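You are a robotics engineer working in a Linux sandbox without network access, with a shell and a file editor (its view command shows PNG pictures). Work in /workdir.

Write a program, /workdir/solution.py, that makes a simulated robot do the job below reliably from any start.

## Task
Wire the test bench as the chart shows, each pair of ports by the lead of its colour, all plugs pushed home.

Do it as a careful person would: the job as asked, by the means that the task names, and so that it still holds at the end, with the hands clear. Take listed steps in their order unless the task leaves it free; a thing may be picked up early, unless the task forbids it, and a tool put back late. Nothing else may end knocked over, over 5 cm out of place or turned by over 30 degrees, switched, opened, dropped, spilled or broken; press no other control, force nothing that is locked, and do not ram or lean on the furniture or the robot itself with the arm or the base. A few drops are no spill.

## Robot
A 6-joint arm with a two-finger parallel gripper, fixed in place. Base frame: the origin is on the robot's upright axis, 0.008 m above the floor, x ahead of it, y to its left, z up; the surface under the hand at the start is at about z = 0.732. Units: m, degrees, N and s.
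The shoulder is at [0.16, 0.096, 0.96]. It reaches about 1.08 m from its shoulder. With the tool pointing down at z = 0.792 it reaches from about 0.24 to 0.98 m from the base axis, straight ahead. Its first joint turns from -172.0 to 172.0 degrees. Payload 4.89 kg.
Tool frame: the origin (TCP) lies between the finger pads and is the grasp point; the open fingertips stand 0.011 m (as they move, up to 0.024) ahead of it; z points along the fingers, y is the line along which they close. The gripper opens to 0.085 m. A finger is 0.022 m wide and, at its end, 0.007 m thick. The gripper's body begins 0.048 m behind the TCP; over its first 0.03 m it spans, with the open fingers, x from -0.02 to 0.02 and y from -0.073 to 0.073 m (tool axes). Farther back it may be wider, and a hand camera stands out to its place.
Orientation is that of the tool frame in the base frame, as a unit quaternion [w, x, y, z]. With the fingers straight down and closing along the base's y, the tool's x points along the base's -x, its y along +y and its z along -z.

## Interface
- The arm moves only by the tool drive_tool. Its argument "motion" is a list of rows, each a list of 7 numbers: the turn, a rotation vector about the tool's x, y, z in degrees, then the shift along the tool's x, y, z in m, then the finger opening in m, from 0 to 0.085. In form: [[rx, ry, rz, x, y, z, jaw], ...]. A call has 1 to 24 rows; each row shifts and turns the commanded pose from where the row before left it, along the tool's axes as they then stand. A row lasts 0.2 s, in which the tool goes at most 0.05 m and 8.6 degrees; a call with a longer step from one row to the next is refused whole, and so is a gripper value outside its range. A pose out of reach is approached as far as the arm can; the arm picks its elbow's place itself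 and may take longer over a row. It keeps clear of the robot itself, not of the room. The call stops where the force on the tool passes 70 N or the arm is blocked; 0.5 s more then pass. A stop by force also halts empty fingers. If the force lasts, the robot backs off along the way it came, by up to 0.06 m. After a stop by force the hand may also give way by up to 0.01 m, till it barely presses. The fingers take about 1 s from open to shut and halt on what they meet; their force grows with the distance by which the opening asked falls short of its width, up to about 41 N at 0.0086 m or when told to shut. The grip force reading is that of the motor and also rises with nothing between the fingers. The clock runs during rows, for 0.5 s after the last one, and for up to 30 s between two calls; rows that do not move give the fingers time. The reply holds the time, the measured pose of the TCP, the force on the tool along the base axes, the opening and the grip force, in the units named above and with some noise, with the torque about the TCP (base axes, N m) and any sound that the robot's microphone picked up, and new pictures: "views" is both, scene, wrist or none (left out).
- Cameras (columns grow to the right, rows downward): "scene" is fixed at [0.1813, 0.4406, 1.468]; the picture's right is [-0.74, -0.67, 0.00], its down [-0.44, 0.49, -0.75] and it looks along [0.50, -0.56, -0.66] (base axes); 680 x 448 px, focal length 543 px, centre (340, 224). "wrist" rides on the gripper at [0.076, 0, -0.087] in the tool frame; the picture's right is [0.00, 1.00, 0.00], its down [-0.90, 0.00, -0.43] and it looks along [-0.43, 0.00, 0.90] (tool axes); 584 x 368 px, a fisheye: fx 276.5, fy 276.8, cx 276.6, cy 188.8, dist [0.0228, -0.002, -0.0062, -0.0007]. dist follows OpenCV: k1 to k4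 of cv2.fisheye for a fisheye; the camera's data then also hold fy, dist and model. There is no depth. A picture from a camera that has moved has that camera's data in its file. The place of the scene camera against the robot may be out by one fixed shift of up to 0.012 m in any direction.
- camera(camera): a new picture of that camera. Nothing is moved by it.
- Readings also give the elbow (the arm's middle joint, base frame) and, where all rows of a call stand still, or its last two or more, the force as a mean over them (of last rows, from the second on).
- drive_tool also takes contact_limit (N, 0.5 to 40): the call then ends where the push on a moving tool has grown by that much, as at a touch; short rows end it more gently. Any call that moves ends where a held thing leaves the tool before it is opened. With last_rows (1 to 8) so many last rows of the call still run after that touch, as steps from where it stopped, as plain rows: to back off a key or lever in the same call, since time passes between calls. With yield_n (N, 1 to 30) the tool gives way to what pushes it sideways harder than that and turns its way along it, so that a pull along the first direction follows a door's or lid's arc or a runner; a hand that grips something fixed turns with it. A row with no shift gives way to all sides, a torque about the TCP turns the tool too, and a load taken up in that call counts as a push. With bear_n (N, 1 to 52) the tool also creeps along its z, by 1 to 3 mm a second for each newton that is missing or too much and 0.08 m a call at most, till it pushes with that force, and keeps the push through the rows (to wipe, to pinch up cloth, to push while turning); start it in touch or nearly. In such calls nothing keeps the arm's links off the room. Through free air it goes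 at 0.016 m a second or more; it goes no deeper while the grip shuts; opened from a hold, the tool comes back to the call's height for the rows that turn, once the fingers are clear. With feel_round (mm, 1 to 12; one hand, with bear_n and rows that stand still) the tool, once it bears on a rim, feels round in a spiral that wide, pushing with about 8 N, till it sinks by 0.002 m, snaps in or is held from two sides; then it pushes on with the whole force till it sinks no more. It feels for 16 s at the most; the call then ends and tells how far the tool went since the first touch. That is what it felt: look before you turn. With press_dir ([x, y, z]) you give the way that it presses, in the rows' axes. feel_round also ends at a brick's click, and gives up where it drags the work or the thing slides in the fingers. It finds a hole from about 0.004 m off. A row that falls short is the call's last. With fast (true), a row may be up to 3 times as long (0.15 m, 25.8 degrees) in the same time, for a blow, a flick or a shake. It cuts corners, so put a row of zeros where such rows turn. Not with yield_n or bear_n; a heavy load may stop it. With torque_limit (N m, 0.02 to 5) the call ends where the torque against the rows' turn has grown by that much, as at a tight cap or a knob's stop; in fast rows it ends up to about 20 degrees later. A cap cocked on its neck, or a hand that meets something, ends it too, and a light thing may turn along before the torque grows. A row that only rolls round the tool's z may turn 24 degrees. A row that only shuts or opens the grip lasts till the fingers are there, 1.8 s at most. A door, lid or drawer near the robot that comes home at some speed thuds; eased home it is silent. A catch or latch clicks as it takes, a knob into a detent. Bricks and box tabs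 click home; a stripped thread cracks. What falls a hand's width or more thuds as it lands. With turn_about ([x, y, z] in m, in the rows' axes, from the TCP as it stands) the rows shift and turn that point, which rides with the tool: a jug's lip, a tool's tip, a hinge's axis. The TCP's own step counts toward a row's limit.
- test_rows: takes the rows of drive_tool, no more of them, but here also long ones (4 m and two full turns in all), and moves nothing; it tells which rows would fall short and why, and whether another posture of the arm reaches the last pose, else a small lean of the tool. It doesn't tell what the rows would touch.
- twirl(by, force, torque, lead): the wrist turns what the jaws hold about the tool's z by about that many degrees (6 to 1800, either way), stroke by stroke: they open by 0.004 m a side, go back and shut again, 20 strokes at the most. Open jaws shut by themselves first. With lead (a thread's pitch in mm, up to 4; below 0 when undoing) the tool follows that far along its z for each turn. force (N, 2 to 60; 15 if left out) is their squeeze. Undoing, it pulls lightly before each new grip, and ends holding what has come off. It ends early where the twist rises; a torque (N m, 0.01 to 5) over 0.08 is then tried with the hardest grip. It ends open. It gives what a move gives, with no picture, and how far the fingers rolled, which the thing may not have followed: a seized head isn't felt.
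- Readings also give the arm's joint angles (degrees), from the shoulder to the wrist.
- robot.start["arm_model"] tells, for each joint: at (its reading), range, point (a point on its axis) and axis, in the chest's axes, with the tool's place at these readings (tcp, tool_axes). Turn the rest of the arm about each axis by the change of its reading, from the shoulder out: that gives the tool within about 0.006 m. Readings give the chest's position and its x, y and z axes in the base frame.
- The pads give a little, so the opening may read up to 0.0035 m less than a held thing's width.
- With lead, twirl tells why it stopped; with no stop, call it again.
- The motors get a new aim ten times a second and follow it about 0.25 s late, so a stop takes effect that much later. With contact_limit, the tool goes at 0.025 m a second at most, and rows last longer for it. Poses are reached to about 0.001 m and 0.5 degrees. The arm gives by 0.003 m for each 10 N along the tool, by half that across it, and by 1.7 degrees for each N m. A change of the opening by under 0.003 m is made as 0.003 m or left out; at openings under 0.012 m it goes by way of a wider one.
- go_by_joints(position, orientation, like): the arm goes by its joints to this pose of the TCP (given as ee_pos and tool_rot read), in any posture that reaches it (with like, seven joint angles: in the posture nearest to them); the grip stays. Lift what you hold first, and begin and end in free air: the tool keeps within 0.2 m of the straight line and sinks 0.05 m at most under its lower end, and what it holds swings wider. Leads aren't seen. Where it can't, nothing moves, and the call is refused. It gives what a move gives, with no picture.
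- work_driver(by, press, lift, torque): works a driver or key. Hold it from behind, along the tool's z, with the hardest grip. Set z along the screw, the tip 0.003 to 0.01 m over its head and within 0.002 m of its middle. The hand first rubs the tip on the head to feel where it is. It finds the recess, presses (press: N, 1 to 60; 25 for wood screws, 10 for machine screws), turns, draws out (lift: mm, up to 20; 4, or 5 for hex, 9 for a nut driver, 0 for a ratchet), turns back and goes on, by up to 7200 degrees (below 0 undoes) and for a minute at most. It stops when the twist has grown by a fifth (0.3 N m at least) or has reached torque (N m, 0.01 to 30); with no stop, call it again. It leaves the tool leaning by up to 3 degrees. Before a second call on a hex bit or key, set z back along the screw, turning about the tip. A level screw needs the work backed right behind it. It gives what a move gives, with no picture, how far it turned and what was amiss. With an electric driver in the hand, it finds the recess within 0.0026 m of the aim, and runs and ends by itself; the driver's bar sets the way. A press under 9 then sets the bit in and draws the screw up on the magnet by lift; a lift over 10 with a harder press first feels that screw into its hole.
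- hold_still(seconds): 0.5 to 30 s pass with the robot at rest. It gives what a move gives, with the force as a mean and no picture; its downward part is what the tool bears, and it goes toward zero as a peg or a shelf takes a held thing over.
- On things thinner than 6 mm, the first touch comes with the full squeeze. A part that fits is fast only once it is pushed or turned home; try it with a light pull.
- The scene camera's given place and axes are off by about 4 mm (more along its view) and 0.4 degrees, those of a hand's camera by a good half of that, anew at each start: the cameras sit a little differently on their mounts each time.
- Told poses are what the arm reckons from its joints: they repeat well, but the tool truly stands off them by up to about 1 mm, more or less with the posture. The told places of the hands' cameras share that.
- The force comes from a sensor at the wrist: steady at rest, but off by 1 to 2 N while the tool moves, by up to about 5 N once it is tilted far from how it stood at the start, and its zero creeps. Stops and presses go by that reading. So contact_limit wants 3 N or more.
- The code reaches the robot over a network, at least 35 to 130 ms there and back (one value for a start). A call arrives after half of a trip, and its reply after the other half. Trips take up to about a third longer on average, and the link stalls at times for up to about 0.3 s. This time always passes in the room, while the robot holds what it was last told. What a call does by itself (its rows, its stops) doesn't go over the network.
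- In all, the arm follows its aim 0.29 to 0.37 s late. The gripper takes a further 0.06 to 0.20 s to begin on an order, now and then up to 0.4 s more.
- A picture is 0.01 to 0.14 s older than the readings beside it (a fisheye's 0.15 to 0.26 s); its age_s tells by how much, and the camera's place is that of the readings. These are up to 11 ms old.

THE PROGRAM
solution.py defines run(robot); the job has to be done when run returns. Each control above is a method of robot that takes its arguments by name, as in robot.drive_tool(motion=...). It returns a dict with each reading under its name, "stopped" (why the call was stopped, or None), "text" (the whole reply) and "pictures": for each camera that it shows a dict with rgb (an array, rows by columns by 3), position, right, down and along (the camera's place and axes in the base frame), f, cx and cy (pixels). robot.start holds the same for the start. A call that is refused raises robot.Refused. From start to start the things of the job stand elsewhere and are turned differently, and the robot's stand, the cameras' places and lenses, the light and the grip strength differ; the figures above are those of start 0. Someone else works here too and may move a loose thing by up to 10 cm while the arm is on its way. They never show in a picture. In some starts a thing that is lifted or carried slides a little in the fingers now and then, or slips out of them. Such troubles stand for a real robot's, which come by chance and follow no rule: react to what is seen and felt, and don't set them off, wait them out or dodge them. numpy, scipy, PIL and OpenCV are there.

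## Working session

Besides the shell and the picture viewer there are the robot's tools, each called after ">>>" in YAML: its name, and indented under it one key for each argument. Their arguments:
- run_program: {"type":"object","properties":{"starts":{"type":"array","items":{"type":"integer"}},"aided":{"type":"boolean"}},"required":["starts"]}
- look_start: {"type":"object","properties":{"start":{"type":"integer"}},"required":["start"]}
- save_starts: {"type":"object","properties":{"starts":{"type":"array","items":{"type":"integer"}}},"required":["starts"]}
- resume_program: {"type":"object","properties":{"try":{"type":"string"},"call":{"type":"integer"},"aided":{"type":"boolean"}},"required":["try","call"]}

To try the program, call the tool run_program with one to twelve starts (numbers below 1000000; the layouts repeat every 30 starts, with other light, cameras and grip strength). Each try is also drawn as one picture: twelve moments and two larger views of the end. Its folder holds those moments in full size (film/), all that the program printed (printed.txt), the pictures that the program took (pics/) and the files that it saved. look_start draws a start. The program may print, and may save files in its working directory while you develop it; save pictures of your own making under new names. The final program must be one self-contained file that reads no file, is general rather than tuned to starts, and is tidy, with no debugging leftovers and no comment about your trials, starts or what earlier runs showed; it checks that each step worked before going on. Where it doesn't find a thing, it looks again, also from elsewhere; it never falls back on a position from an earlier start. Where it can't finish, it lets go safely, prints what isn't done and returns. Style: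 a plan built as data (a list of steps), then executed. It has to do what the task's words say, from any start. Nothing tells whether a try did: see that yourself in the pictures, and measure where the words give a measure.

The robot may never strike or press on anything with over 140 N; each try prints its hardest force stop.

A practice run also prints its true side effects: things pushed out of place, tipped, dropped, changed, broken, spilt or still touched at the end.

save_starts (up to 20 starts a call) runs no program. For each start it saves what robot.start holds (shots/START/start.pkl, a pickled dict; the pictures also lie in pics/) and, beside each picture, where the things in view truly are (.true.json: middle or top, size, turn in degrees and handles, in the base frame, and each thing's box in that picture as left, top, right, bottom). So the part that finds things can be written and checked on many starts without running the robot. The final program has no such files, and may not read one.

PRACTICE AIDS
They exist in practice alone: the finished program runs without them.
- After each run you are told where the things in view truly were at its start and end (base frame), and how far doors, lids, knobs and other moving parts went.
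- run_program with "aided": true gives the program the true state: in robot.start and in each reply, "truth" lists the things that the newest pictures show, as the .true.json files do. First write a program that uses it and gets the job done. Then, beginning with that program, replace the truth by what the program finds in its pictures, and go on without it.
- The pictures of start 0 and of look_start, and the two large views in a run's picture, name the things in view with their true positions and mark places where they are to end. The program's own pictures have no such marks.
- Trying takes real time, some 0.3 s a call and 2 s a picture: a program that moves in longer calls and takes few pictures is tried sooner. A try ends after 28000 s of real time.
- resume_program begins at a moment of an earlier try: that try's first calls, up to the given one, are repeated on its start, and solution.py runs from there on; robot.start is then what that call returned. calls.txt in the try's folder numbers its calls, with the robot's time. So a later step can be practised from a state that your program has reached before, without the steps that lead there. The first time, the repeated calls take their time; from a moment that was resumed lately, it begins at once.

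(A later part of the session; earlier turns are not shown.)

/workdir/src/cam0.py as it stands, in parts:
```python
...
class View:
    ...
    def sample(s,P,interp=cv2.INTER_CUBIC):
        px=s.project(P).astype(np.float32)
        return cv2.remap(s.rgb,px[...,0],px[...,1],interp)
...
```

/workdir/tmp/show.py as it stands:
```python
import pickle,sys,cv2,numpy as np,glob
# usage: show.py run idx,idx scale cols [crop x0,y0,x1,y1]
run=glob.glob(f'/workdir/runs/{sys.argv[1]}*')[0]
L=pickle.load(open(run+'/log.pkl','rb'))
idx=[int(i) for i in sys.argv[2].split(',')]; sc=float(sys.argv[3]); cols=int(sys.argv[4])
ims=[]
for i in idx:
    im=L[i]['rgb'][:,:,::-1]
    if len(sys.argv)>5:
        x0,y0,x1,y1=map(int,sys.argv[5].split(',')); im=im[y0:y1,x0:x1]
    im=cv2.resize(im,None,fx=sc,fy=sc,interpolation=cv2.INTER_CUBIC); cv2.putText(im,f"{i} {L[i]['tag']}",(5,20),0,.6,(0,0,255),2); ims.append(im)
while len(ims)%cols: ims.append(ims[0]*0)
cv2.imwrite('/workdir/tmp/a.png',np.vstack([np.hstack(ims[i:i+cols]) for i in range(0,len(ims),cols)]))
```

View /workdir/tmp/a.png

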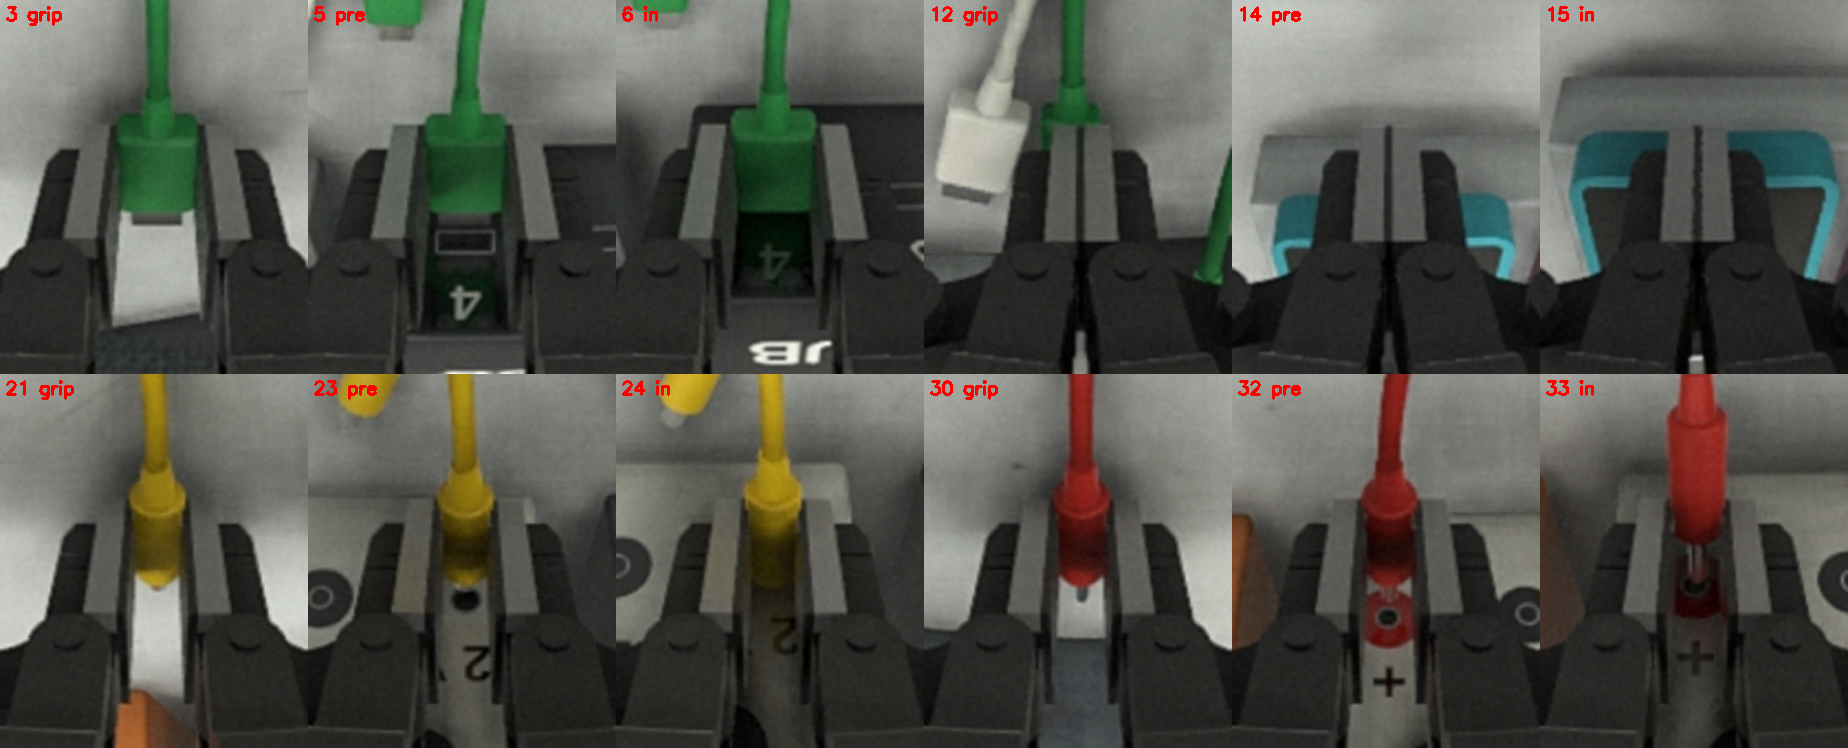

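```bash
cd /workdir
cat > tmp/coarse.py <<'E'
import sys; sys.path.insert(0,'/workdir/src')
from cam0 import *; import pickle
from scipy import ndimage as ndi
def blobs(view,hue,width,sat,z):
    cell=.004
    x,y=np.meshgrid(np.arange(-0.1,1.2,cell),np.arange(-1.1,1.1,cell),indexing='ij')
    P=np.stack([x,y,x*0+z],-1)
    hsv=cv2.cvtColor(view.sample(P,cv2.INTER_LINEAR).astype(np.float32)/255,cv2.COLOR_RGB2HSV)
    m=(abs((hsv[...,0]-hue+180)%360-180)<width)&(hsv[...,1]>sat)&(hsv[...,2]>.15)
    lab,n=ndi.label(ndi.binary_dilation(m,iterations=2))
    return [(P[(lab==i)&m][:,:2].mean(0),((lab==i)&m).sum()*cell**2) for i in range(1,n+1) if ((lab==i)&m).sum()>12]
if __name__=='__main__':
  ims=[]
  for s in range(30):
    d=pickle.load(open(f'shots/{s}/start.pkl','rb')); v=View(d['pictures']['scene'])
    O=[b for b in blobs(v,24,10,.6,.785) if b[1]>.001]; Pu=blobs(v,275,22,.35,.78)
    pairs=[(min(o[1],.005)*p[1],o,p) for o in O for p in Pu if abs(np.linalg.norm(o[0]-p[0])-.26)<.05]
    _,o,p=max(pairs,key=lambda t:t[0])
    l=o[0]-p[0]; D=np.linalg.norm(l); l/=D; f=np.array([l[1],-l[0]])
    print(s,len(O),len(Pu),len(pairs),np.round([D,o[1],p[1]],4),np.round(o[0],2),np.round(np.degrees(np.arctan2(f[1],f[0])),1))
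    vv,u=np.meshgrid(np.arange(.35,-.55,-.003),np.arange(.15,-.2,-.003))
    P=np.concatenate([o[0]+u[...,None]*f+vv[...,None]*l,u[...,None]*0+.775],-1)
    im=v.sample(P)[:,:,::-1].copy(); im[60,::2]=(0,0,255); ims.append(im)
  cv2.imwrite('tmp/a.png',np.vstack([np.hstack(ims[i:i+5]) for i in range(0,30,5)]))
E
python3 tmp/coarse.py
```

```text
0 2 1 1 [0.2276 0.0094 0.0016] [0.79 0.03] 1.1
1 1 2 1 [0.2755 0.011  0.0023] [0.88 0.08] -1.4
2 1 2 2 [0.2716 0.0085 0.0018] [0.59 0.63] 42.1
3 1 1 1 [0.2641 0.0141 0.0023] [0.82 0.07] 2.0
4 1 2 1 [0.2728 0.0131 0.003 ] [ 0.77 -0.13] -13.9
5 1 2 2 [0.2941 0.0091 0.0007] [ 0.83 -0.32] -13.1
6 1 1 1 [0.2729 0.0098 0.0014] [0.9  0.15] 5.1
7 3 2 2 [0.2397 0.0058 0.0017] [ 0.85 -0.06] 18.0
8 1 2 2 [0.2525 0.0066 0.0016] [0.76 0.17] 10.7
9 1 3 2 [0.2742 0.0076 0.0017] [ 0.85 -0.15] -11.2
10 1 1 1 [0.2636 0.0136 0.0025] [0.73 0.45] 33.7
11 1 2 1 [0.2798 0.0152 0.0019] [0.81 0.01] -12.1
12 1 1 1 [0.2306 0.008  0.0013] [0.89 0.09] 3.2
13 1 2 2 [0.2999 0.0077 0.0008] [0.88 0.28] 10.0
14 1 2 1 [0.2594 0.0043 0.0004] [0.58 0.59] 56.0
15 1 1 1 [0.3    0.0085 0.0008] [ 0.81 -0.17] -9.2
16 1 2 2 [0.2664 0.0079 0.0013] [0.77 0.13] 2.0
17 1 1 1 [0.3041 0.0088 0.0008] [0.79 0.06] 6.2
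18 1 2 2 [0.2674 0.0078 0.0014] [0.78 0.07] 4.2
19 1 2 2 [0.289  0.0089 0.0005] [ 0.76 -0.32] -12.4
20 1 1 1 [0.2903 0.0085 0.0007] [ 0.86 -0.06] -8.2
21 1 3 2 [0.2992 0.0087 0.0008] [ 0.88 -0.14] -8.8
22 3 1 1 [0.2282 0.0091 0.0011] [0.42 0.69] 55.4
23 1 3 2 [0.295  0.0085 0.0011] [0.88 0.1 ] 8.6
24 3 1 1 [0.2287 0.0117 0.0011] [ 0.78 -0.14] -8.8
25 1 1 1 [0.2386 0.0061 0.0022] [ 0.82 -0.06] -5.6
26 1 3 2 [0.2786 0.0096 0.0028] [ 0.8  -0.15] -11.9
27 2 1 1 [0.235  0.0071 0.0017] [ 0.83 -0.16] -10.6
28 1 1 1 [0.2344 0.0074 0.0022] [0.74 0.13] 2.3
29 1 2 2 [0.2291 0.0054 0.0022] [0.77 0.19] 13.6
```

View /workdir/tmp/a.png

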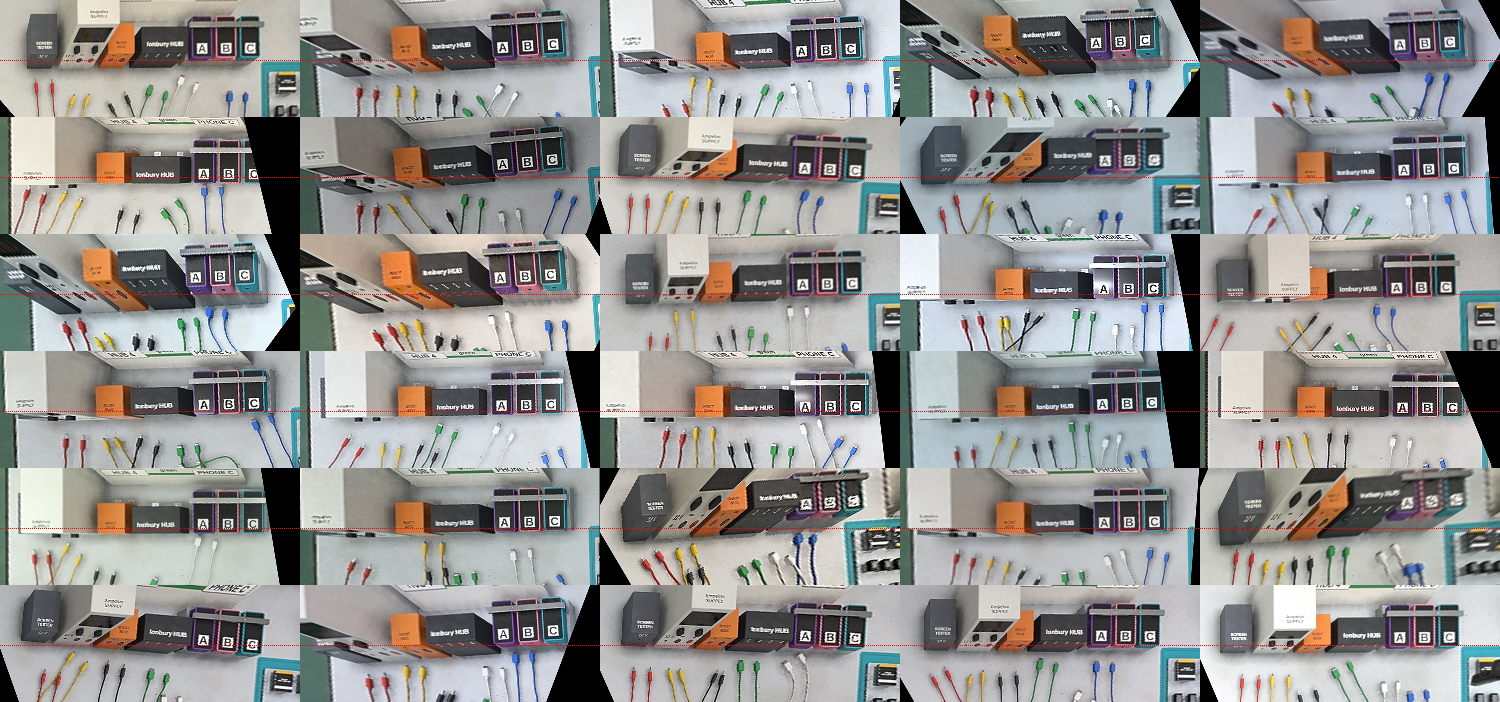

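```bash
cd /workdir; cat > tmp/t.py <<'E'
import sys; sys.path.insert(0,'/workdir/src')
from cam0 import *; import pickle
L=pickle.load(open('runs/004_start0/log.pkl','rb')); V=[View(p) for p in L]
h=np.radians(1.4); f=np.array([np.cos(h),np.sin(h),0]); l=np.array([-f[1],f[0],0]); O=np.array([.7677,.1307,.7679])
ims=[]
for i,v0 in [(1,.115),(2,.036),(2,0),(2,-.036),(3,-.097),(3,-.133),(4,-.197),(5,-.373),(6,-.448),(6,-.523)]:
    v,z=np.meshgrid(v0-np.arange(-120,120)*1e-4,-np.arange(-120,120)*1e-4)
    im=V[i].sample(O+v[...,None]*l+z[...,None]*np.array([0,0,1.]))[:,:,::-1].copy()
    print(v0,im[120,120][::-1],im[120,180][::-1],im[120,225][::-1])
    for k in range(20,240,50): cv2.line(im,(k,0),(k,8),(0,0,255),1); cv2.line(im,(0,k),(8,k),(0,0,255),1)
    ims.append(im)
cv2.imwrite('tmp/a.png',np.vstack([np.hstack(ims[:5]),np.hstack(ims[5:])]))
E
python3 tmp/t.py
```

```text
0.115 [39 38 37] [70 71 73] [71 74 76]
0.036 [42 44 40] [168 169 156] [165 163 153]
0 [39 40 38] [41 44 41] [173 174 162]
-0.036 [40 40 37] [147  54  49] [179 180 167]
-0.097 [38 38 36] [148  48  42] [177 100  47]
-0.133 [42 43 39] [48 46 42] [183 107  52]
-0.197 [39 39 38] [76 78 75] [45 48 46]
-0.373 [52 53 50] [100  91 110] [ 84  56 106]
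-0.448 [36 36 31] [157 100 112] [159  95 107]
-0.523 [45 46 47] [ 46 111 114] [ 49 116 120]
```

View /workdir/tmp/a.png

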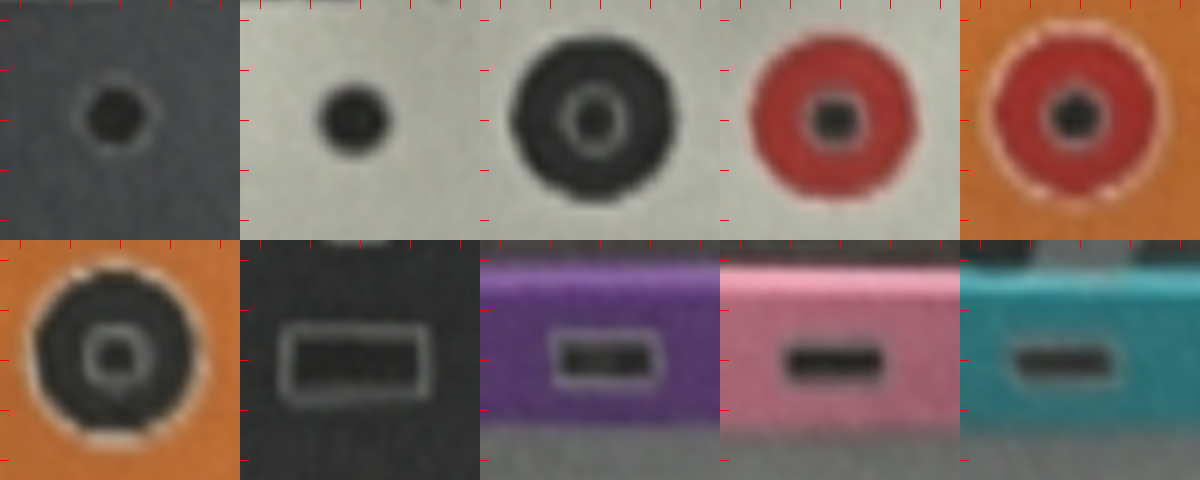

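```bash
cd /workdir; cat > src/p1_data.py <<'E'
"""Wires the test bench as its chart shows.

Lengths are in metres, angles in degrees.  Once the bench is found, all work is done in the
bench frame: the origin lies on the table under the supply's minus port, x points into the
fronts of the devices, y to the left along them, z up.
"""
import copy
from collections import namedtuple

import cv2
import numpy as np
from scipy import ndimage
from scipy.optimize import least_squares
from scipy.spatial import cKDTree
from scipy.spatial.transform import Rotation

# The chart: lead, port, port.
CHART = [
    ("yellow", "SUPPLY 12 V", "TESTER 12 V"),
    ("black", "SUPPLY -", "BOOT BOX -"),
    ("red", "SUPPLY +", "BOOT BOX +"),
    ("white", "HUB 3", "PHONE A"),
    ("blue", "HUB 1", "PHONE B"),
    ("green", "HUB 4", "PHONE C"),
]

# A plug's origin is its shoulder, where the pin leaves the body; its x runs along the pin.
Shape = namedtuple("Shape", "width height length pin pin_width round")
SHAPES = {
    "banana": Shape(0.011, 0.011, 0.027, 0.016, 0.004, True),
    "barrel": Shape(0.011, 0.011, 0.026, 0.010, 0.0055, True),
    "USB-A": Shape(0.017, 0.009, 0.024, 0.010, 0.012, False),
    "USB-C": Shape(0.013, 0.008, 0.022, 0.008, 0.0085, False),
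}

PORT_HEIGHT = 0.033
DARK, RED, METAL = (42, 42, 40), (150, 50, 45), (120, 120, 118)
Port = namedtuple("Port", "y kind collar")
PORTS = {
    "TESTER 12 V": Port(0.115, "barrel", None),
    "SUPPLY 12 V": Port(0.036, "barrel", None),
    "SUPPLY -": Port(0.0, "banana", DARK),
    "SUPPLY +": Port(-0.036, "banana", RED),
    "BOOT BOX +": Port(-0.097, "banana", RED),
    "BOOT BOX -": Port(-0.133, "banana", DARK),
    "HUB 1": Port(-0.197, "USB-A", None),
    "HUB 2": Port(-0.229, "USB-A", None),
    "HUB 3": Port(-0.261, "USB-A", None),
    "HUB 4": Port(-0.293, "USB-A", None),
    "PHONE A": Port(-0.374, "USB-C", None),
    "PHONE B": Port(-0.4475, "USB-C", None),
    "PHONE C": Port(-0.521, "USB-C", None),
}

# The fronts of the devices.
Front = namedtuple("Front", "right left bottom top colour")
FRONTS = {
    "tester": Front(0.075, 0.155, 0.002, 0.058, (70, 72, 75)),
    "supply": Front(-0.055, 0.055, 0.002, 0.145, (172, 172, 160)),
    "boot box": Front(-0.155, -0.075, 0.002, 0.058, (182, 104, 50)),
    "hub": Front(-0.315, -0.175, 0.002, 0.056, (48, 49, 47)),
    "phone stand": Front(-0.557, -0.335, 0.0, 0.026, (105, 106, 104)),
    "phone A": Front(-0.407, -0.341, 0.026, 0.042, (86, 56, 108)),
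    "phone B": Front(-0.478, -0.417, 0.026, 0.042, (162, 98, 112)),
    "phone C": Front(-0.552, -0.490, 0.026, 0.042, (48, 116, 120)),
}
KNOBS_Y, KNOB_HEIGHT, KNOB_RADIUS, KNOB_LENGTH = (-0.026, 0.026), 0.079, 0.009, 0.012

AHEAD, LEFT, UP = np.eye(3)


class GiveUp(Exception):
    """The job can't go on."""
E
cat > src/p2_geom.py <<'E'


# ---------------------------------------------------------------- geometry and cameras

class Pose:
    """A position and a rotation matrix; poses chain with @."""

    def __init__(self, p=(0.0, 0.0, 0.0), R=np.eye(3)):
        self.p, self.R = np.array(p, float), np.array(R, float)

    def __matmul__(self, other):
        return Pose(self.p + self.R @ other.p, self.R @ other.R)

    def inverse(self):
        return Pose(-self.R.T @ self.p, self.R.T)

    def shifted(self, by):
        return Pose(self.p + by, self.R)

    def outer(self, points):
        """Points given in this frame, as the frame around it has them."""
        return np.asarray(points) @ self.R.T + self.p

    def inner(self, points):
        return (np.asarray(points) - self.p) @ self.R


def turned(heading=0.0, pitch=0.0, roll=0.0):
    return Rotation.from_euler("ZYX", [heading, pitch, roll], degrees=True).as_matrix()


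def hand_down(heading=0.0, tilt=0.0):
    """Fingers down and tilted toward the heading, with the camera behind them."""
    return turned(heading, 180.0 - tilt)


def heading_of(vector):
    return float(np.degrees(np.arctan2(vector[1], vector[0])))


def wrapped(angle):
    return (angle + 180.0) % 360.0 - 180.0


def unit(vector):
    return vector / np.maximum(np.linalg.norm(vector, axis=-1, keepdims=True), 1e-12)


def grid(xs, ys, zs):
    """All combinations as points; an axis given by a single number is left out of the shape."""
    return np.squeeze(np.stack(np.meshgrid(xs, ys, zs, indexing="ij"), -1))


def span(half, step):
    count = int(round(half / step))
    return np.arange(-count, count + 1) * step


class View:
    """A picture with its camera."""

    def __init__(self, picture):
        self.rgb = np.ascontiguousarray(picture["rgb"], np.float32)
        axes = np.column_stack([picture["right"], picture["down"], picture["along"]])
        self.told = self.pose = Pose(picture["position"], axes)
        self.focal = np.array([picture["f"], picture.get("fy", picture["f"])])
        self.centre = np.array([picture["cx"], picture["cy"]])
        self.lens = [*picture["dist"][::-1], 1.0] if picture.get("model") == "fisheye" else None

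    def placed(self, frame, mount):
        """The same view in another frame, with the error of the camera's mount taken out."""
        view = copy.copy(self)
        view.pose = frame.inverse() @ self.told @ mount
        return view

    def project(self, points):
        q = self.pose.inner(points)
        if self.lens is None:
            scale = 1.0 / np.maximum(q[..., 2], 1e-3)
        else:
            off_axis = np.maximum(np.hypot(q[..., 0], q[..., 1]), 1e-9)
            angle = np.arctan2(off_axis, q[..., 2])
            scale = angle * np.polyval(self.lens, angle * angle) / off_axis
        return q[..., :2] * scale[..., None] * self.focal + self.centre

    def sample(self, points, image=None):
        """What the picture, or an image made from it, shows at a 2-D array of points."""
        pixels = self.project(points).astype(np.float32)
        return cv2.remap(self.rgb if image is None else image, pixels, None, cv2.INTER_LINEAR)


# ---------------------------------------------------------------- the arm

class Arm:
    """Moves the tool between poses of the work frame and keeps the newest readings."""

    def __init__(self, robot):
        self.robot = robot
        self.frame, self.mount = Pose(), Pose()
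        self.sounds = ""
        self._read(robot.start)
        self._aim = self._measured
        self.jaw = min(self.opening, 0.085)

    def _read(self, reply):
        w, x, y, z = reply["tool_rot"]
        self._measured = Pose(reply["ee_pos"], Rotation.from_quat([x, y, z, w]).as_matrix())
        self.reply, self.opening = reply, reply["grip_width"]
        self.sounds += str(reply.get("heard") or "")

    @property
    def pose(self):
        return self.frame.inverse() @ self._measured

    @property
    def aim(self):
        return self.frame.inverse() @ self._aim

    @property
    def force(self):
        return self.frame.R.T @ self.reply.get("mean force", self.reply["force"])

    def move(self, *path, jaw=None, step=0.04, rest=0, **options):
        """Goes through the poses in straight lines; False if it was stopped on the way."""
        self.jaw = self.jaw if jaw is None else jaw
        rows, start = [], self.aim
        for goal in path or [start]:
            leg = start.inverse() @ goal
            turn = Rotation.from_matrix(leg.R).as_rotvec(degrees=True)
            count = int(max(np.linalg.norm(leg.p) / step, np.linalg.norm(turn) / 8.0)) + 1
            for i in range(count):
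                so_far = Rotation.from_rotvec(turn * i / count, degrees=True)
                rows.append([*(turn / count), *so_far.inv().apply(leg.p / count), self.jaw])
            start = goal
        rows = np.array(rows + [[0.0] * 6 + [self.jaw]] * rest).tolist()
        views = options.pop("views", None)
        while rows:
            batch, rows = rows[:24], rows[24:]
            if views and not rows:
                options["views"] = views
            self._read(self.robot.drive_tool(motion=batch, **options))
            if self.reply["stopped"]:
                self._aim = self._measured
                return False
        self._aim = self.frame @ start
        return True

    def look(self, *path, **options):
        """The wrist camera's view from the end of the path."""
        if self.move(*path, rest=2, views="wrist", **options):
            picture = self.reply["pictures"]["wrist"]
        else:
            picture = self.robot.camera(camera="wrist")["pictures"]["wrist"]
        return View(picture).placed(self.frame, self.mount)
E
cat > src/p3_bench.py <<'E'


# ---------------------------------------------------------------- finding the bench

def colour_patches(points, hsv, hue, spread, saturation):
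    """Middle and cell count of each patch of one colour in a picture laid out over points."""
    mask = (abs(wrapped(hsv[..., 0] - hue)) < spread) & (hsv[..., 1] > saturation) & (hsv[..., 2] > 40)
    labels, count = ndimage.label(ndimage.binary_dilation(mask, iterations=2))
    patches = [points[mask & (labels == i + 1)] for i in range(count)]
    return [(patch.mean(0), len(patch)) for patch in patches if len(patch) > 12]


def spot_bench(view, table_z):
    """A rough bench frame from the orange boot box and the purple phone, or None."""
    points = grid(np.arange(-0.2, 1.2, 0.004), span(1.1, 0.004), table_z + 0.04)
    hsv = cv2.cvtColor(view.placed(Pose(), Pose()).sample(points), cv2.COLOR_RGB2HSV)
    phones = colour_patches(points, hsv, 275, 22, 0.33)
    pairs = [(min(box_size, 300) * phone_size, box, phone)
             for box, box_size in colour_patches(points, hsv, 24, 11, 0.55) if box_size > 100
             for phone, phone_size in phones if abs(np.linalg.norm(box - phone) - 0.262) < 0.06]
    if not pairs:
        return None
    _, box, phone = max(pairs, key=lambda pair: pair[0])
    middle = Pose((box + phone) / 2, turned(heading_of(box - phone) - 90))
    return middle @ Pose([-0.035, 0.245, -0.04])


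def paint_fronts(points):
    """The colours that the fronts of the devices have at these points of the plane x = 0."""
    y, z = points[..., 1], points[..., 2]
    image = np.full(points.shape, 165, np.float32)
    for front in FRONTS.values():
        image[(y > front.right) & (y < front.left) & (z > front.bottom)] = front.colour
        if front.bottom > 0.01:
            image[(y > front.right + 0.003) & (y < front.left - 0.003) & (z > front.top)] = DARK
    for port in PORTS.values():
        shape, across, up = SHAPES[port.kind], abs(y - port.y), abs(z - PORT_HEIGHT)
        if port.collar:
            image[np.hypot(across, up) < 0.0095] = FRONTS["supply"].colour
            image[np.hypot(across, up) < 0.0083] = port.collar
        if shape.round:
            outside = np.hypot(across, up) - shape.pin_width / 2
        else:
            outside = np.maximum(across - shape.pin_width / 2, up - shape.pin_width * 0.18)
        image[outside < 0.0013] = METAL
        image[outside < 0.0004] = (34, 34, 33)
    return image


def clear_of_hand(pixels):
    """Whether these pixels of a wrist picture show the room, with the fingers nearly shut."""
    across, row = abs(pixels[..., 0] - 277), pixels[..., 1]
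    hand_begins = np.where(across < 75, 205, 255 + 0.3 * (across - 75))
    return (row > 2) & (row < hand_begins) & (np.hypot(across, row - 189) < 268)


def match_port(view, place, half, reach, cell):
    """The pixel at which the view shows the port expected at place, or None.

    half is the half size (across, up) of the piece of front that is compared, reach how far
    from place it is looked for."""
    def around(extra):
        return place + grid(0.0, span(half[0] + extra, cell), span(half[1] + extra, cell))

    corners = place + grid(0.0, [-half[0], half[0]], [-half[1], half[1]])
    sight = place - view.pose.p
    if not clear_of_hand(view.project(corners)).all() or unit(sight)[0] < 0.45:
        return None
    blur = max(0.7 * np.linalg.norm(sight) / view.focal[0] / cell, 0.6)
    model = cv2.GaussianBlur(paint_fronts(around(0.0)), (0, 0), blur)
    score = cv2.matchTemplate(view.sample(around(reach)), model, cv2.TM_CCOEFF_NORMED)
    i, j = np.unravel_index(score.argmax(), score.shape)
    if score[i, j] < 0.6 or not (0 < i < score.shape[0] - 1 and 0 < j < score.shape[1] - 1):
        return None
    shift = [index - (size - 1) / 2 + (c - a) / (2 * (2 * b - a - c) + 1e-9)
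             for index, size, (a, b, c) in zip((i, j), score.shape, (score[i - 1:i + 2, j], score[i, j - 1:j + 2]))]
    return view.project(place + cell * np.array([0.0, *shift]))


def port_place(name):
    return np.array([0.0, PORTS[name].y, PORT_HEIGHT])


def fit_bench(views, frame, mount, half, reach, cell):
    """Fits the bench frame and the camera's mount to the ports seen in the views.

    Returns them with the number of sightings that agree with the fit."""
    sightings = []
    for view in views:
        found = [(port_place(name), match_port(view.placed(frame, mount), port_place(name), half, reach, cell))
                 for name in PORTS]
        found = [pair for pair in found if pair[1] is not None]
        if found:
            sightings.append((view, *map(np.array, zip(*found))))
    if not sightings:
        return frame, mount, 0
    noise = cell / 0.0007

    def poses(x):
        return frame @ Pose(x[:3] / 1000, turned(x[3])), Pose(x[4:7] / 1000, turned(*x[7:]))

    def errors(x):
        return np.concatenate([view.placed(*poses(x)).project(places) - pixels
                               for view, places, pixels in sightings]) / noise

    def residuals(x):
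        return np.r_[errors(x).ravel(), x[4:7] / 3.0, x[7:] / 0.3]

    x = least_squares(residuals, np.zeros(10), loss="soft_l1").x
    x = least_squares(residuals, x, loss="cauchy", f_scale=2.0).x
    return (*poses(x), int((np.linalg.norm(errors(x), axis=1) < 3).sum()))
E
cat > src/dev.py <<'E'


# ---- development only
import pickle, time
LOG = []
class Spy:
    def __init__(s, robot):
        s._r = robot; s.start = robot.start; s.Refused = robot.Refused; s.n = 0; s.last = robot.start
    def __getattr__(s, name):
        f = getattr(s._r, name)
        def call(**kw):
            r = f(**kw); s.n += name != 'camera'
            if 'ee_pos' in r: s.last = r
            for c, pic in (r.get('pictures') or {}).items():
                d = dict(pic); d.update(tag=TAG[0], call=s.n, truth=r.get('truth'), ee_pos=s.last['ee_pos'], tool_rot=s.last['tool_rot'], jaw=s.last['grip_width'], t=s.last['t'])
                if ARM: d.update(frame=(ARM[0].frame.p, ARM[0].frame.R), mount=(ARM[0].mount.p, ARM[0].mount.R))
                LOG.append(d)
            return r
        return call
TAG = ['']; ARM = []
_init = Arm.__init__
def _init2(s, robot):
    _init(s, robot); ARM[:] = [s]
Arm.__init__ = _init2
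_run = run
def run(robot):
    t0 = time.time()
    try:
        _run(Spy(robot))
    finally:
        pickle.dump(LOG, open('log.pkl', 'wb'))
        print('real %.0f s' % (time.time() - t0))
E
cat > src/exp2.py <<'E'

def run(robot):
    arm = Arm(robot)
    arm.frame = spot_bench(View(robot.start['pictures']['scene']), 0.74)
    TAG[0]='far'
    views = [arm.look(Pose([-0.17, y, 0.20], hand_down(h, 35)), jaw=0.0) for y, h in ((-0.3, 0), (-0.05, 0))]
    for reach in (0.05, 0.02):
        arm.frame, _, n = fit_bench(views, arm.frame, Pose(), (0.06, 0.036), reach, 0.002)
        print(np.round(arm.frame.p, 4), round(heading_of(arm.frame.R[:, 0]), 2), n)
    TAG[0]='near'
    views = [arm.look(Pose([x, y, z], hand_down(h, t))) for x, y, z, h, t in
             ((-0.07, 0.08, 0.10, 0, 35), (-0.08, 0.0, 0.11, -35, 25), (-0.06, -0.06, 0.08, 0, 45), (-0.02, -0.15, 0.11, 0, 10), (-0.06, -0.16, 0.10, 35, 30),
              (-0.05, -0.26, 0.08, 0, 45), (-0.05, -0.33, 0.10, -35, 30), (-0.01, -0.41, 0.10, 0, 10), (-0.05, -0.47, 0.08, 0, 40), (-0.05, -0.47, 0.10, 35, 30))]
    for half, reach, cell in (((0.03, 0.02), 0.01, 0.001), ((0.011, 0.006), 0.004, 0.0002), ((0.011, 0.006), 0.004, 0.0002)):
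        arm.frame, arm.mount, n = fit_bench(views, arm.frame, arm.mount, half, reach, cell)
        print(np.round(arm.frame.p, 4), round(heading_of(arm.frame.R[:, 0]), 2), n, np.round(arm.mount.p * 1000, 1))
    TAG[0]='survey'
    for x, y in ((-0.06, -0.5), (-0.15, -0.42), (-0.06, -0.34), (-0.15, -0.26), (-0.06, -0.18), (-0.15, -0.1), (-0.06, -0.02), (-0.15, 0.06), (-0.06, 0.14)):
        arm.look(Pose([x, y, 0.16], hand_down(0, 0)) if y < -0.15 or x < -0.1 else Pose([x - 0.02, y, 0.16], hand_down(0, 0)))
    TAG[0]='touch'
    for y in (0.05, -0.2, -0.45):
        arm.look(Pose([-0.05, y, 0.1], hand_down(0, 22)), Pose([-0.028, y, 0.045], hand_down(0, 22)))
        arm.move(arm.aim.shifted(-0.03 * UP), step=0.0015, contact_limit=3)
        print('touch', np.round(arm.pose.outer([0.011, 0, 0.0242]) * 1000, 1), arm.force.round(1))
        arm.move(Pose([-0.05, y, 0.1], hand_down(0, 22)))
E
cat src/p1_data.py src/p2_geom.py src/p3_bench.py src/exp2.py src/dev.py > solution.py
```

```text
(no output)
```

>>> run_program:
  starts: [0,6]
  aided: true

```text
start 0: the program ran to its end; ended at 67 s after 32 calls; force stops 2, the hardest at 161 N; side effects: none; picture: runs/006_start0/film.png
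truly, at the start (base frame, m): red test lead middle [0.587, 0.217, 0.734]; red plug middle [0.714, 0.256, 0.737], turned -83.0 degrees; red plug middle [0.713, 0.204, 0.737], turned -85.0 degrees; yellow test lead middle [0.551, 0.143, 0.734]; yellow plug middle [0.67, 0.138, 0.737], turned -107.0 degrees; yellow plug middle [0.672, 0.091, 0.737], turned -107.0 degrees; black test lead middle [0.556, -0.071, 0.737]; black plug middle [0.652, 0.017, 0.737], turned -59.0 degrees; black plug middle [0.68, -0.035, 0.737], turned -68.0 degrees; green test lead middle [0.58, -0.1, 0.735]; green plug middle [0.706, -0.11, 0.736], turned -110.0 degrees; green plug middle [0.691, -0.162, 0.736], turned -104.0 degrees; white test lead middle [0.614, -0.191, 0.734]; white plug middle [0.739, -0.21, 0.736], turned -111.0 degrees; white plug middle [0.72, -0.258, 0.736], turned -111.0 degrees; blue test lead middle [0.568, -0.393, 0.734]
truly, at the end (base frame, m): red test lead middle [0.587, 0.217, 0.734]; red plug middle [0.714, 0.256, 0.737], turned -83.0 degrees; red plug middle [0.713, 0.204, 0.737], turned -85.0 degrees; yellow test lead middle [0.551, 0.143, 0.734]; yellow plug middle [0.67, 0.138, 0.737], turned -107.0 degrees; yellow plug middle [0.672, 0.091, 0.737], turned -107.0 degrees; black test lead middle [0.556, -0.071, 0.737]; black plug middle [0.652, 0.017, 0.737], turned -59.0 degrees; black plug middle [0.68, -0.035, 0.737], turned -68.0 degrees; green test lead middle [0.58, -0.1, 0.735]; green plug middle [0.706, -0.11, 0.736], turned -110.0 degrees; green plug middle [0.691, -0.162, 0.736], turned -104.0 degrees; white test lead middle [0.614, -0.191, 0.734]; white plug middle [0.739, -0.21, 0.736], turned -111.0 degrees; white plug middle [0.72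, -0.258, 0.736], turned -111.0 degrees; blue test lead middle [0.568, -0.393, 0.734]
[0.8002 0.146  0.7295] -6.43 6
[0.7939 0.1491 0.7333] -6.43 5
[0.794  0.1516 0.7269] -7.05 1 [ 0. -0.  0.]
[0.7945 0.1516 0.7276] -6.0 1 [-0.  0. -0.]
[0.7945 0.1516 0.7276] -5.98 1 [ 0. -0.  0.]
touch [-44.9  52.4  58. ] [-0.6 -0.2  1.1]
touch [-50.6  17.1  44.3] [-0.6 -0.4  0.1]
touch [ -31.9 -448.8    4. ] [-0.6 -0.2  0.6]
real 53 s

start 6: the program ran to its end; ended at 64 s after 31 calls; force stops 1, the hardest at 70 N; side effects: none; picture: runs/006_start6/film.png
truly, at the start (base frame, m): red test lead middle [0.648, 0.339, 0.748]; red plug middle [0.777, 0.36, 0.751], turned -92.0 degrees; red plug middle [0.775, 0.308, 0.751], turned -92.0 degrees; yellow test lead middle [0.704, 0.16, 0.748]; yellow plug middle [0.78, 0.261, 0.751], turned -49.0 degrees; yellow plug middle [0.815, 0.222, 0.751], turned -49.0 degrees; black test lead middle [0.648, 0.024, 0.75]; black plug middle [0.72, 0.126, 0.751], turned -51.0 degrees; black plug middle [0.774, 0.08, 0.752], turned -59.0 degrees; green test lead middle [0.704, 0.017, 0.748]; green plug middle [0.829, 0.035, 0.75], turned -94.0 degrees; green plug middle [0.825, -0.017, 0.75], turned -91.0 degrees; white test lead middle [0.675, -0.147, 0.748]; white plug middle [0.785, -0.085, 0.75], turned -73.0 degrees; white plug middle [0.801, -0.135, 0.75], turned -73.0 degrees; blue test lead middle [0.744, -0.246, 0.748]
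truly, at the end (base frame, m): red test lead middle [0.648, 0.339, 0.748]; red plug middle [0.777, 0.36, 0.751], turned -92.0 degrees; red plug middle [0.775, 0.308, 0.751], turned -92.0 degrees; black plug middle [0.774, 0.08, 0.752], turned -59.0 degrees; green test lead middle [0.704, 0.017, 0.748]; green plug middle [0.829, 0.035, 0.75], turned -94.0 degrees; green plug middle [0.825, -0.017, 0.75], turned -91.0 degrees; white test lead middle [0.675, -0.147, 0.748]; white plug middle [0.785, -0.085, 0.75], turned -73.0 degrees; white plug middle [0.801, -0.135, 0.75], turned -73.0 degrees; blue test lead middle [0.744, -0.246, 0.748]; blue plug middle [0.87, -0.255, 0.75], turned -106.0 degrees; blue plug middle [0.855, -0.305, 0.75], turned -106.0 degrees; speaker box middle [0.802, -0.404, 0.761], turned -80.0 degrees; battery cell middle [0.894, -0.412, 0.76], turned -80.0 degrees; parts board middle [0.828, -0.466, 0.752], turned -80.0 degrees
[0.8503 0.2645 0.7331] 8.38 5
[0.8543 0.2595 0.7293] 8.57 8
[0.8543 0.2595 0.7293] 8.57 0 [0. 0. 0.]
[0.8557 0.2603 0.7313] 7.63 1 [-0. -0.  0.]
[0.8557 0.2603 0.7313] 7.63 1 [-0. -0.  0.]
touch [-41.4  51.6  40.4] [-0.3  0.7  0.1]
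touch [ -30.9 -199.9   17.9] [-4.1 -0.4 -1. ]
touch [ -27.1 -449.6   13.9] [1.  0.6 1.1]
real 44 s
```

```bash
cd /workdir; cat > tmp/lib.py <<'E'
import pickle,glob,sys,time
src=''.join(open(f).read() for f in sorted(glob.glob('/workdir/src/p?_*.py')))
open('/workdir/tmp/_all.py','w').write(src)
exec(compile(src,'/workdir/tmp/_all.py','exec'))
np.set_printoptions(suppress=True,linewidth=200)
def load(run): return pickle.load(open(glob.glob(f'/workdir/runs/{run}')[0]+'/log.pkl','rb'))
def save(ims,cols,name='a',scale=1):
    ims=[np.clip(i,0,255).astype(np.uint8) for i in ims]; ims=[np.dstack([i]*3) if i.ndim==2 else i[:,:,::-1] for i in ims]
    while len(ims)%cols: ims.append(ims[0]*0)
    out=np.vstack([np.hstack(ims[i:i+cols]) for i in range(0,len(ims),cols)])
    if scale!=1: out=cv2.resize(out,None,fx=scale,fy=scale,interpolation=cv2.INTER_AREA if scale<1 else cv2.INTER_CUBIC)
    cv2.imwrite(f'/workdir/tmp/{name}.png',out)
E
cat > tmp/t.py <<'E'
from lib import *
L=load('006_start0'); ims=[]
P=grid(0.,np.arange(.2,-.6,-.001),np.arange(.1,-.03,-.001)).transpose(1,0,2)
for i in (0,1,2,7):
    v=View(L[i]).placed(Pose(*L[0]['frame']),Pose()); ims.append(v.sample(P)*(.5+.5*clear_of_hand(v.project(P)))[...,None])
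    for n in PORTS:
        px=match_port(v,port_place(n),(.06,.036),.05,.002)
        if px is not None: print(i,n,px-v.project(port_place(n)))
ims.append(paint_fronts(P)); save(ims,1)
E
python3 tmp/t.py
```

```text
0 HUB 1 [-10.88731112   0.49740053]
0 HUB 2 [-11.03771847   0.01410065]
0 HUB 3 [-22.37251801  -0.17021659]
0 HUB 4 [-20.67863594  -0.12622415]
0 PHONE B [ -4.96158645 -24.74734731]
0 PHONE C [ -4.23255337 -19.77417739]
1 HUB 1 [-1.70864539 -0.19067715]
1 HUB 2 [-1.2125291  -0.54874673]
1 HUB 3 [-9.73418226 -0.85021539]
1 HUB 4 [-15.24033963  -1.51841116]
7 PHONE B [-14.79158355 -44.08437217]
```

View /workdir/tmp/a.png

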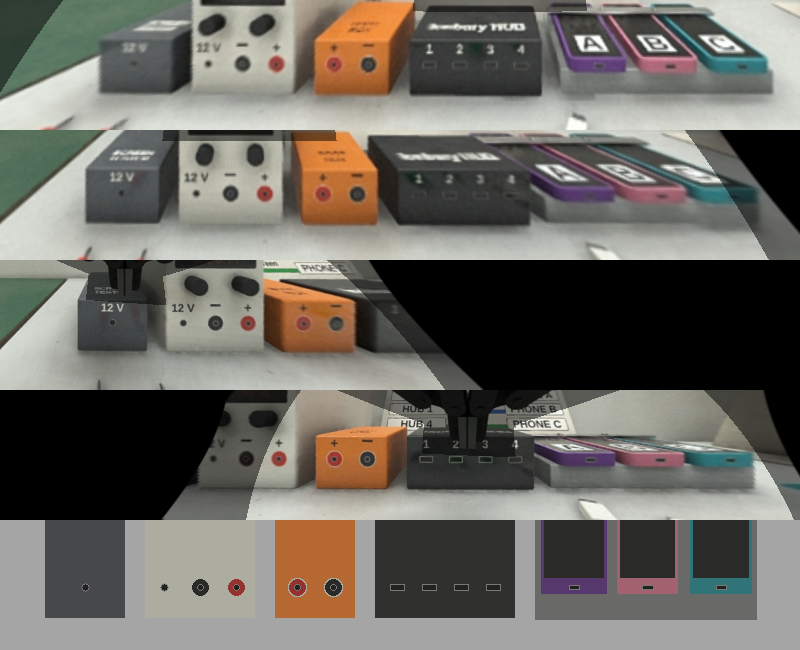

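```bash
cd /workdir; python3 - <<'E'
s=open('src/p3_bench.py').read()
a=s.index('def paint_fronts'); s=s[:a]+'''def paint_fronts(points):
    """The colours that the fronts of the devices have at these points of the plane x = 0."""
    y, z = points[..., 1], points[..., 2]
    image = np.full(points.shape, 175, np.float32)
    for front in FRONTS.values():
        image[(y > front.right) & (y < front.left) & (z > front.bottom)] = front.colour
    for port in PORTS.values():
        shape, across, up = SHAPES[port.kind], abs(y - port.y), abs(z - PORT_HEIGHT)
        if port.collar:
            image[np.hypot(across, up) < 0.0095] = FRONTS["supply"].colour
            image[np.hypot(across, up) < 0.0083] = port.collar
        if shape.round:
            outside = np.hypot(across, up) - shape.pin_width / 2
        else:
            outside = np.maximum(across - shape.pin_width / 2, up - shape.pin_width * 0.18)
        image[outside < 0.0013] = METAL
        image[outside < 0.0004] = (34, 34, 33)
    return image


def align_fronts(views, frame):
    """The frame near the given one in which the fronts look most like they should, and how much."""
    points = np.vstack([grid(0.0, np.arange(f.right + 0.004, f.left, 0.008), np.arange(f.bottom + 0.004, min(f.top, 0.06), 0.008)).reshape(-1, 3)
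                        for f in FRONTS.values()] + [grid(-0.012, np.arange(-0.55, 0.15, 0.008), 0.0)])
    tints = np.array([[0.3, 0.3, 0.3], [1.0, -1.0, 0.0], [0.5, 0.5, -1.0]], np.float32).T

    def pattern(colours):
        colours = colours @ tints
        return unit((colours - colours.mean(-2, keepdims=True)).reshape(*colours.shape[:-2], -1))

    model = pattern(paint_fronts(points))
    for step, count in ((0.014, 5), (0.006, 2), (0.003, 2), (0.0015, 2)):
        images = [cv2.GaussianBlur(view.rgb, (0, 0), 0.5 + 200 * step) for view in views]
        shifts = grid(span(count * step, step), span(count * step, step), span(2 * step, step)).reshape(-1, 3)
        results = []
        for turn in span(count * step, step) * 150:
            swung = frame @ Pose(-0.2 * LEFT, turned(turn)) @ Pose(0.2 * LEFT)
            scores = np.mean([pattern(view.placed(swung, Pose()).sample(points + shifts[:, None], image)) @ model
                              for view, image in zip(views, images)], 0)
            results.append((swung @ Pose(shifts[scores.argmax()]), scores.max()))
        frame, likeness = max(results, key=lambda result: result[1])
    return frame, likeness


def clear_of_hand(pixels):
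    """Whether these pixels of a wrist picture show the room, with the fingers nearly shut."""
    across, row = abs(pixels[..., 0] - 277), pixels[..., 1]
    hand_begins = np.where(across < 75, 205, 255 + 0.3 * (across - 75))
    return (row > 2) & (row < hand_begins) & (np.hypot(across, row - 189) < 268)


def port_place(name):
    return np.array([0.0, PORTS[name].y, PORT_HEIGHT])


def match_port(view, place, reach):
    """The pixel at which the view shows the port expected within reach of place, or None."""
    cell, sight = 0.0002, place - view.pose.p
    patch, area = (place + grid(0.0, span(0.011 + extra, cell), span(0.006 + extra, cell)) for extra in (0, reach))
    if not clear_of_hand(view.project(patch[::10, ::10])).all() or unit(sight)[0] < 0.45:
        return None
    blur = 0.7 * np.linalg.norm(sight) / view.focal[0] / cell
    model = cv2.GaussianBlur(paint_fronts(patch), (0, 0), blur)
    score = cv2.matchTemplate(view.sample(area), model, cv2.TM_CCOEFF_NORMED)
    i, j = np.unravel_index(score.argmax(), score.shape)
    if score[i, j] < 0.7 or not (0 < i < len(score) - 1 and 0 < j < len(score) - 1):
        return None
    shift = [index - (len(score) - 1) / 2 + (c - a) / (2 * (2 * b - a - c) + 1e-9)
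             for index, (a, b, c) in ((i, score[i - 1:i + 2, j]), (j, score[i, j - 1:j + 2]))]
    return view.project(place + cell * np.array([0.0, *shift]))


def fit_bench(views, frame, mount, reach):
    """Fits the bench frame and the camera's mount to the ports seen in the views.

    Returns them with the names of the ports, one for each sighting that agrees with the fit."""
    sightings, names = [], []
    for view in views:
        pixels = {name: match_port(view.placed(frame, mount), port_place(name), reach) for name in PORTS}
        seen = [name for name in PORTS if pixels[name] is not None]
        if seen:
            sightings.append((view, [port_place(name) for name in seen], [pixels[name] for name in seen]))
            names += seen
    if not sightings:
        return frame, mount, []

    def poses(x):
        return frame @ Pose(x[:3] / 1000, turned(x[3])), Pose(x[4:7] / 1000, turned(*x[7:]))

    def errors(x):
        return np.vstack([view.placed(*poses(x)).project(places) - pixels for view, places, pixels in sightings])

    def residuals(x):
        return np.r_[errors(x).ravel() / 0.4, x[4:7] / 4.0, x[7:] / 0.4]

    x = least_squares(residuals, np.zeros(10), loss="soft_l1").x
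    return (*poses(x), [name for name, error in zip(names, errors(x)) if np.linalg.norm(error) < 1.5])
'''
open('src/p3_bench.py','w').write(s)
E
cat > tmp/t.py <<'E'
from lib import *
for run in sys.argv[1:]:
    L=load(run); t0=time.time()
    fr,like=align_fronts([View(p) for p in L if p['tag']=='far'],Pose(*L[0]['frame'])); print(run,fr.p.round(4),round(heading_of(fr.R[:,0]),2),like,round(time.time()-t0,1))
    views=[View(p) for p in L if p['tag']=='near']; m=Pose()
    for reach in (.009,.004):
        fr,m,names=fit_bench(views,fr,m,reach); print('  ',fr.p.round(4),round(heading_of(fr.R[:,0]),2),(m.p*1000).round(1),Rotation.from_matrix(m.R).as_rotvec(degrees=True).round(2),len(names),round(time.time()-t0,1))
    obs=[(v,i,match_port(v.placed(fr,m),port_place(n),.004)) for v in views for i,n in enumerate(PORTS)]; obs=[o for o in obs if o[2] is not None]
    P0=np.array([port_place(n) for n in PORTS])
    def err(x):
        f=fr@Pose(x[:3]/1000,turned(x[3])); mm=Pose(x[4:7]/1000,turned(*x[7:10])); P=P0+x[10:].reshape(-1,3)/1000
        pr={id(v):v.placed(f,mm).project(P) for v in views}
        return np.array([pr[id(v)][i]-px for v,i,px in obs])
    r=least_squares(lambda x:np.r_[err(x).ravel()/.3,x[4:7]/4,x[7:10]/.4,x[10:]/2],np.zeros(49),loss='soft_l1'); x=r.x
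    print('  ',len(obs),'rms',err(x).std(0).round(2),x[:10].round(2),np.bincount([o[1] for o in obs])); print(x[10:].reshape(-1,3).T.round(1))
E
python3 tmp/t.py 006_start0 006_start6
```

```text
006_start0 [0.7698 0.13   0.732 ] 1.58 0.9563923 0.9
   [0.7719 0.1307 0.7331] 1.36 [-1.1 -0.5  4.5] [-0.41  0.1  -0.02] 55 1.4
   [0.7718 0.1307 0.733 ] 1.36 [-1.1 -0.6  4.5] [-0.41  0.09 -0.02] 53 1.7
   53 rms [0.26 0.15] [-0.2  -0.19  0.06  0.08 -1.35 -0.39  4.52 -0.02  0.13 -0.37] [3 4 4 4 4 4 6 7 7 4 2 1 3]
[[-0.5 -0.   0.4  0.1  0.1  0.1 -0.1 -0.1 -0.  -0.   0.1  0.  -0.2]
 [-0.1 -0.1 -0.2  0.1  0.   0.1  0.1  0.2  0.1  0.1  0.4  0.  -0.7]
 [ 0.6  0.2 -0.1  0.1  0.   0.1 -0.2 -0.2 -0.2 -0.2 -0.1  0.1 -0.2]]
006_start6 [0.8324 0.2565 0.746 ] 9.99 0.94396365 0.9
   [0.8377 0.256  0.7465] 9.86 [-2.2  1.8  6. ] [-0.09  0.07 -0.12] 40 1.3
   [0.8377 0.256  0.7464] 9.86 [-2.2  1.8  6. ] [-0.08  0.07 -0.13] 40 1.6
   40 rms [0.17 0.16] [-0.09  0.01 -0.01  0.02 -2.4   1.81  5.91 -0.14  0.14 -0.08] [2 2 3 3 3 4 4 4 4 3 3 3 2]
[[-0.1  0.1 -0.  -0.1  0.1  0.2  0.1  0.1  0.2 -0.5 -0.2 -0.2  0.4]
 [ 0.4  0.2 -0.3  0.1  0.1  0.  -0.   0.1  0.   0.1  0.1 -0.1 -0.7]
 [-0.2 -0.3 -0.1  0.   0.1  0.  -0.  -0.1 -0.2  0.4  0.2  0.1 -0.2]]
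```

```bash
cd /workdir; sed -i 's/Port(-0.4475,/Port(-0.448,/; s/Port(-0.521,/Port(-0.522,/' src/p1_data.py; python3 - <<'E'
s=open('src/exp2.py').read()
a=s.index("    for reach in (0.05"); b=s.index("    TAG[0]='near'")
s=s[:a]+"    arm.frame, like = align_fronts(views, arm.frame); print(round(like,3)); assert like > 0.85\n"+s[b:]
a=s.index("    for half, reach"); b=s.index("    TAG[0]='survey'")
s=s[:a]+"""    for reach in (0.009, 0.004):
        arm.frame, arm.mount, n = fit_bench(views, arm.frame, arm.mount, reach)
    print(np.round(arm.frame.p, 4), round(heading_of(arm.frame.R[:, 0]), 2), len(n), np.round(arm.mount.p * 1000, 1)); assert len(n) > 25
"""+s[b:]
s=s.replace("for y in (0.05, -0.2, -0.45):","for y in (-0.1, -0.3):")
open('src/exp2.py','w').write(s)
E
cat src/p1_data.py src/p2_geom.py src/p3_bench.py src/exp2.py src/dev.py > solution.py
```

```text
(no output)
```

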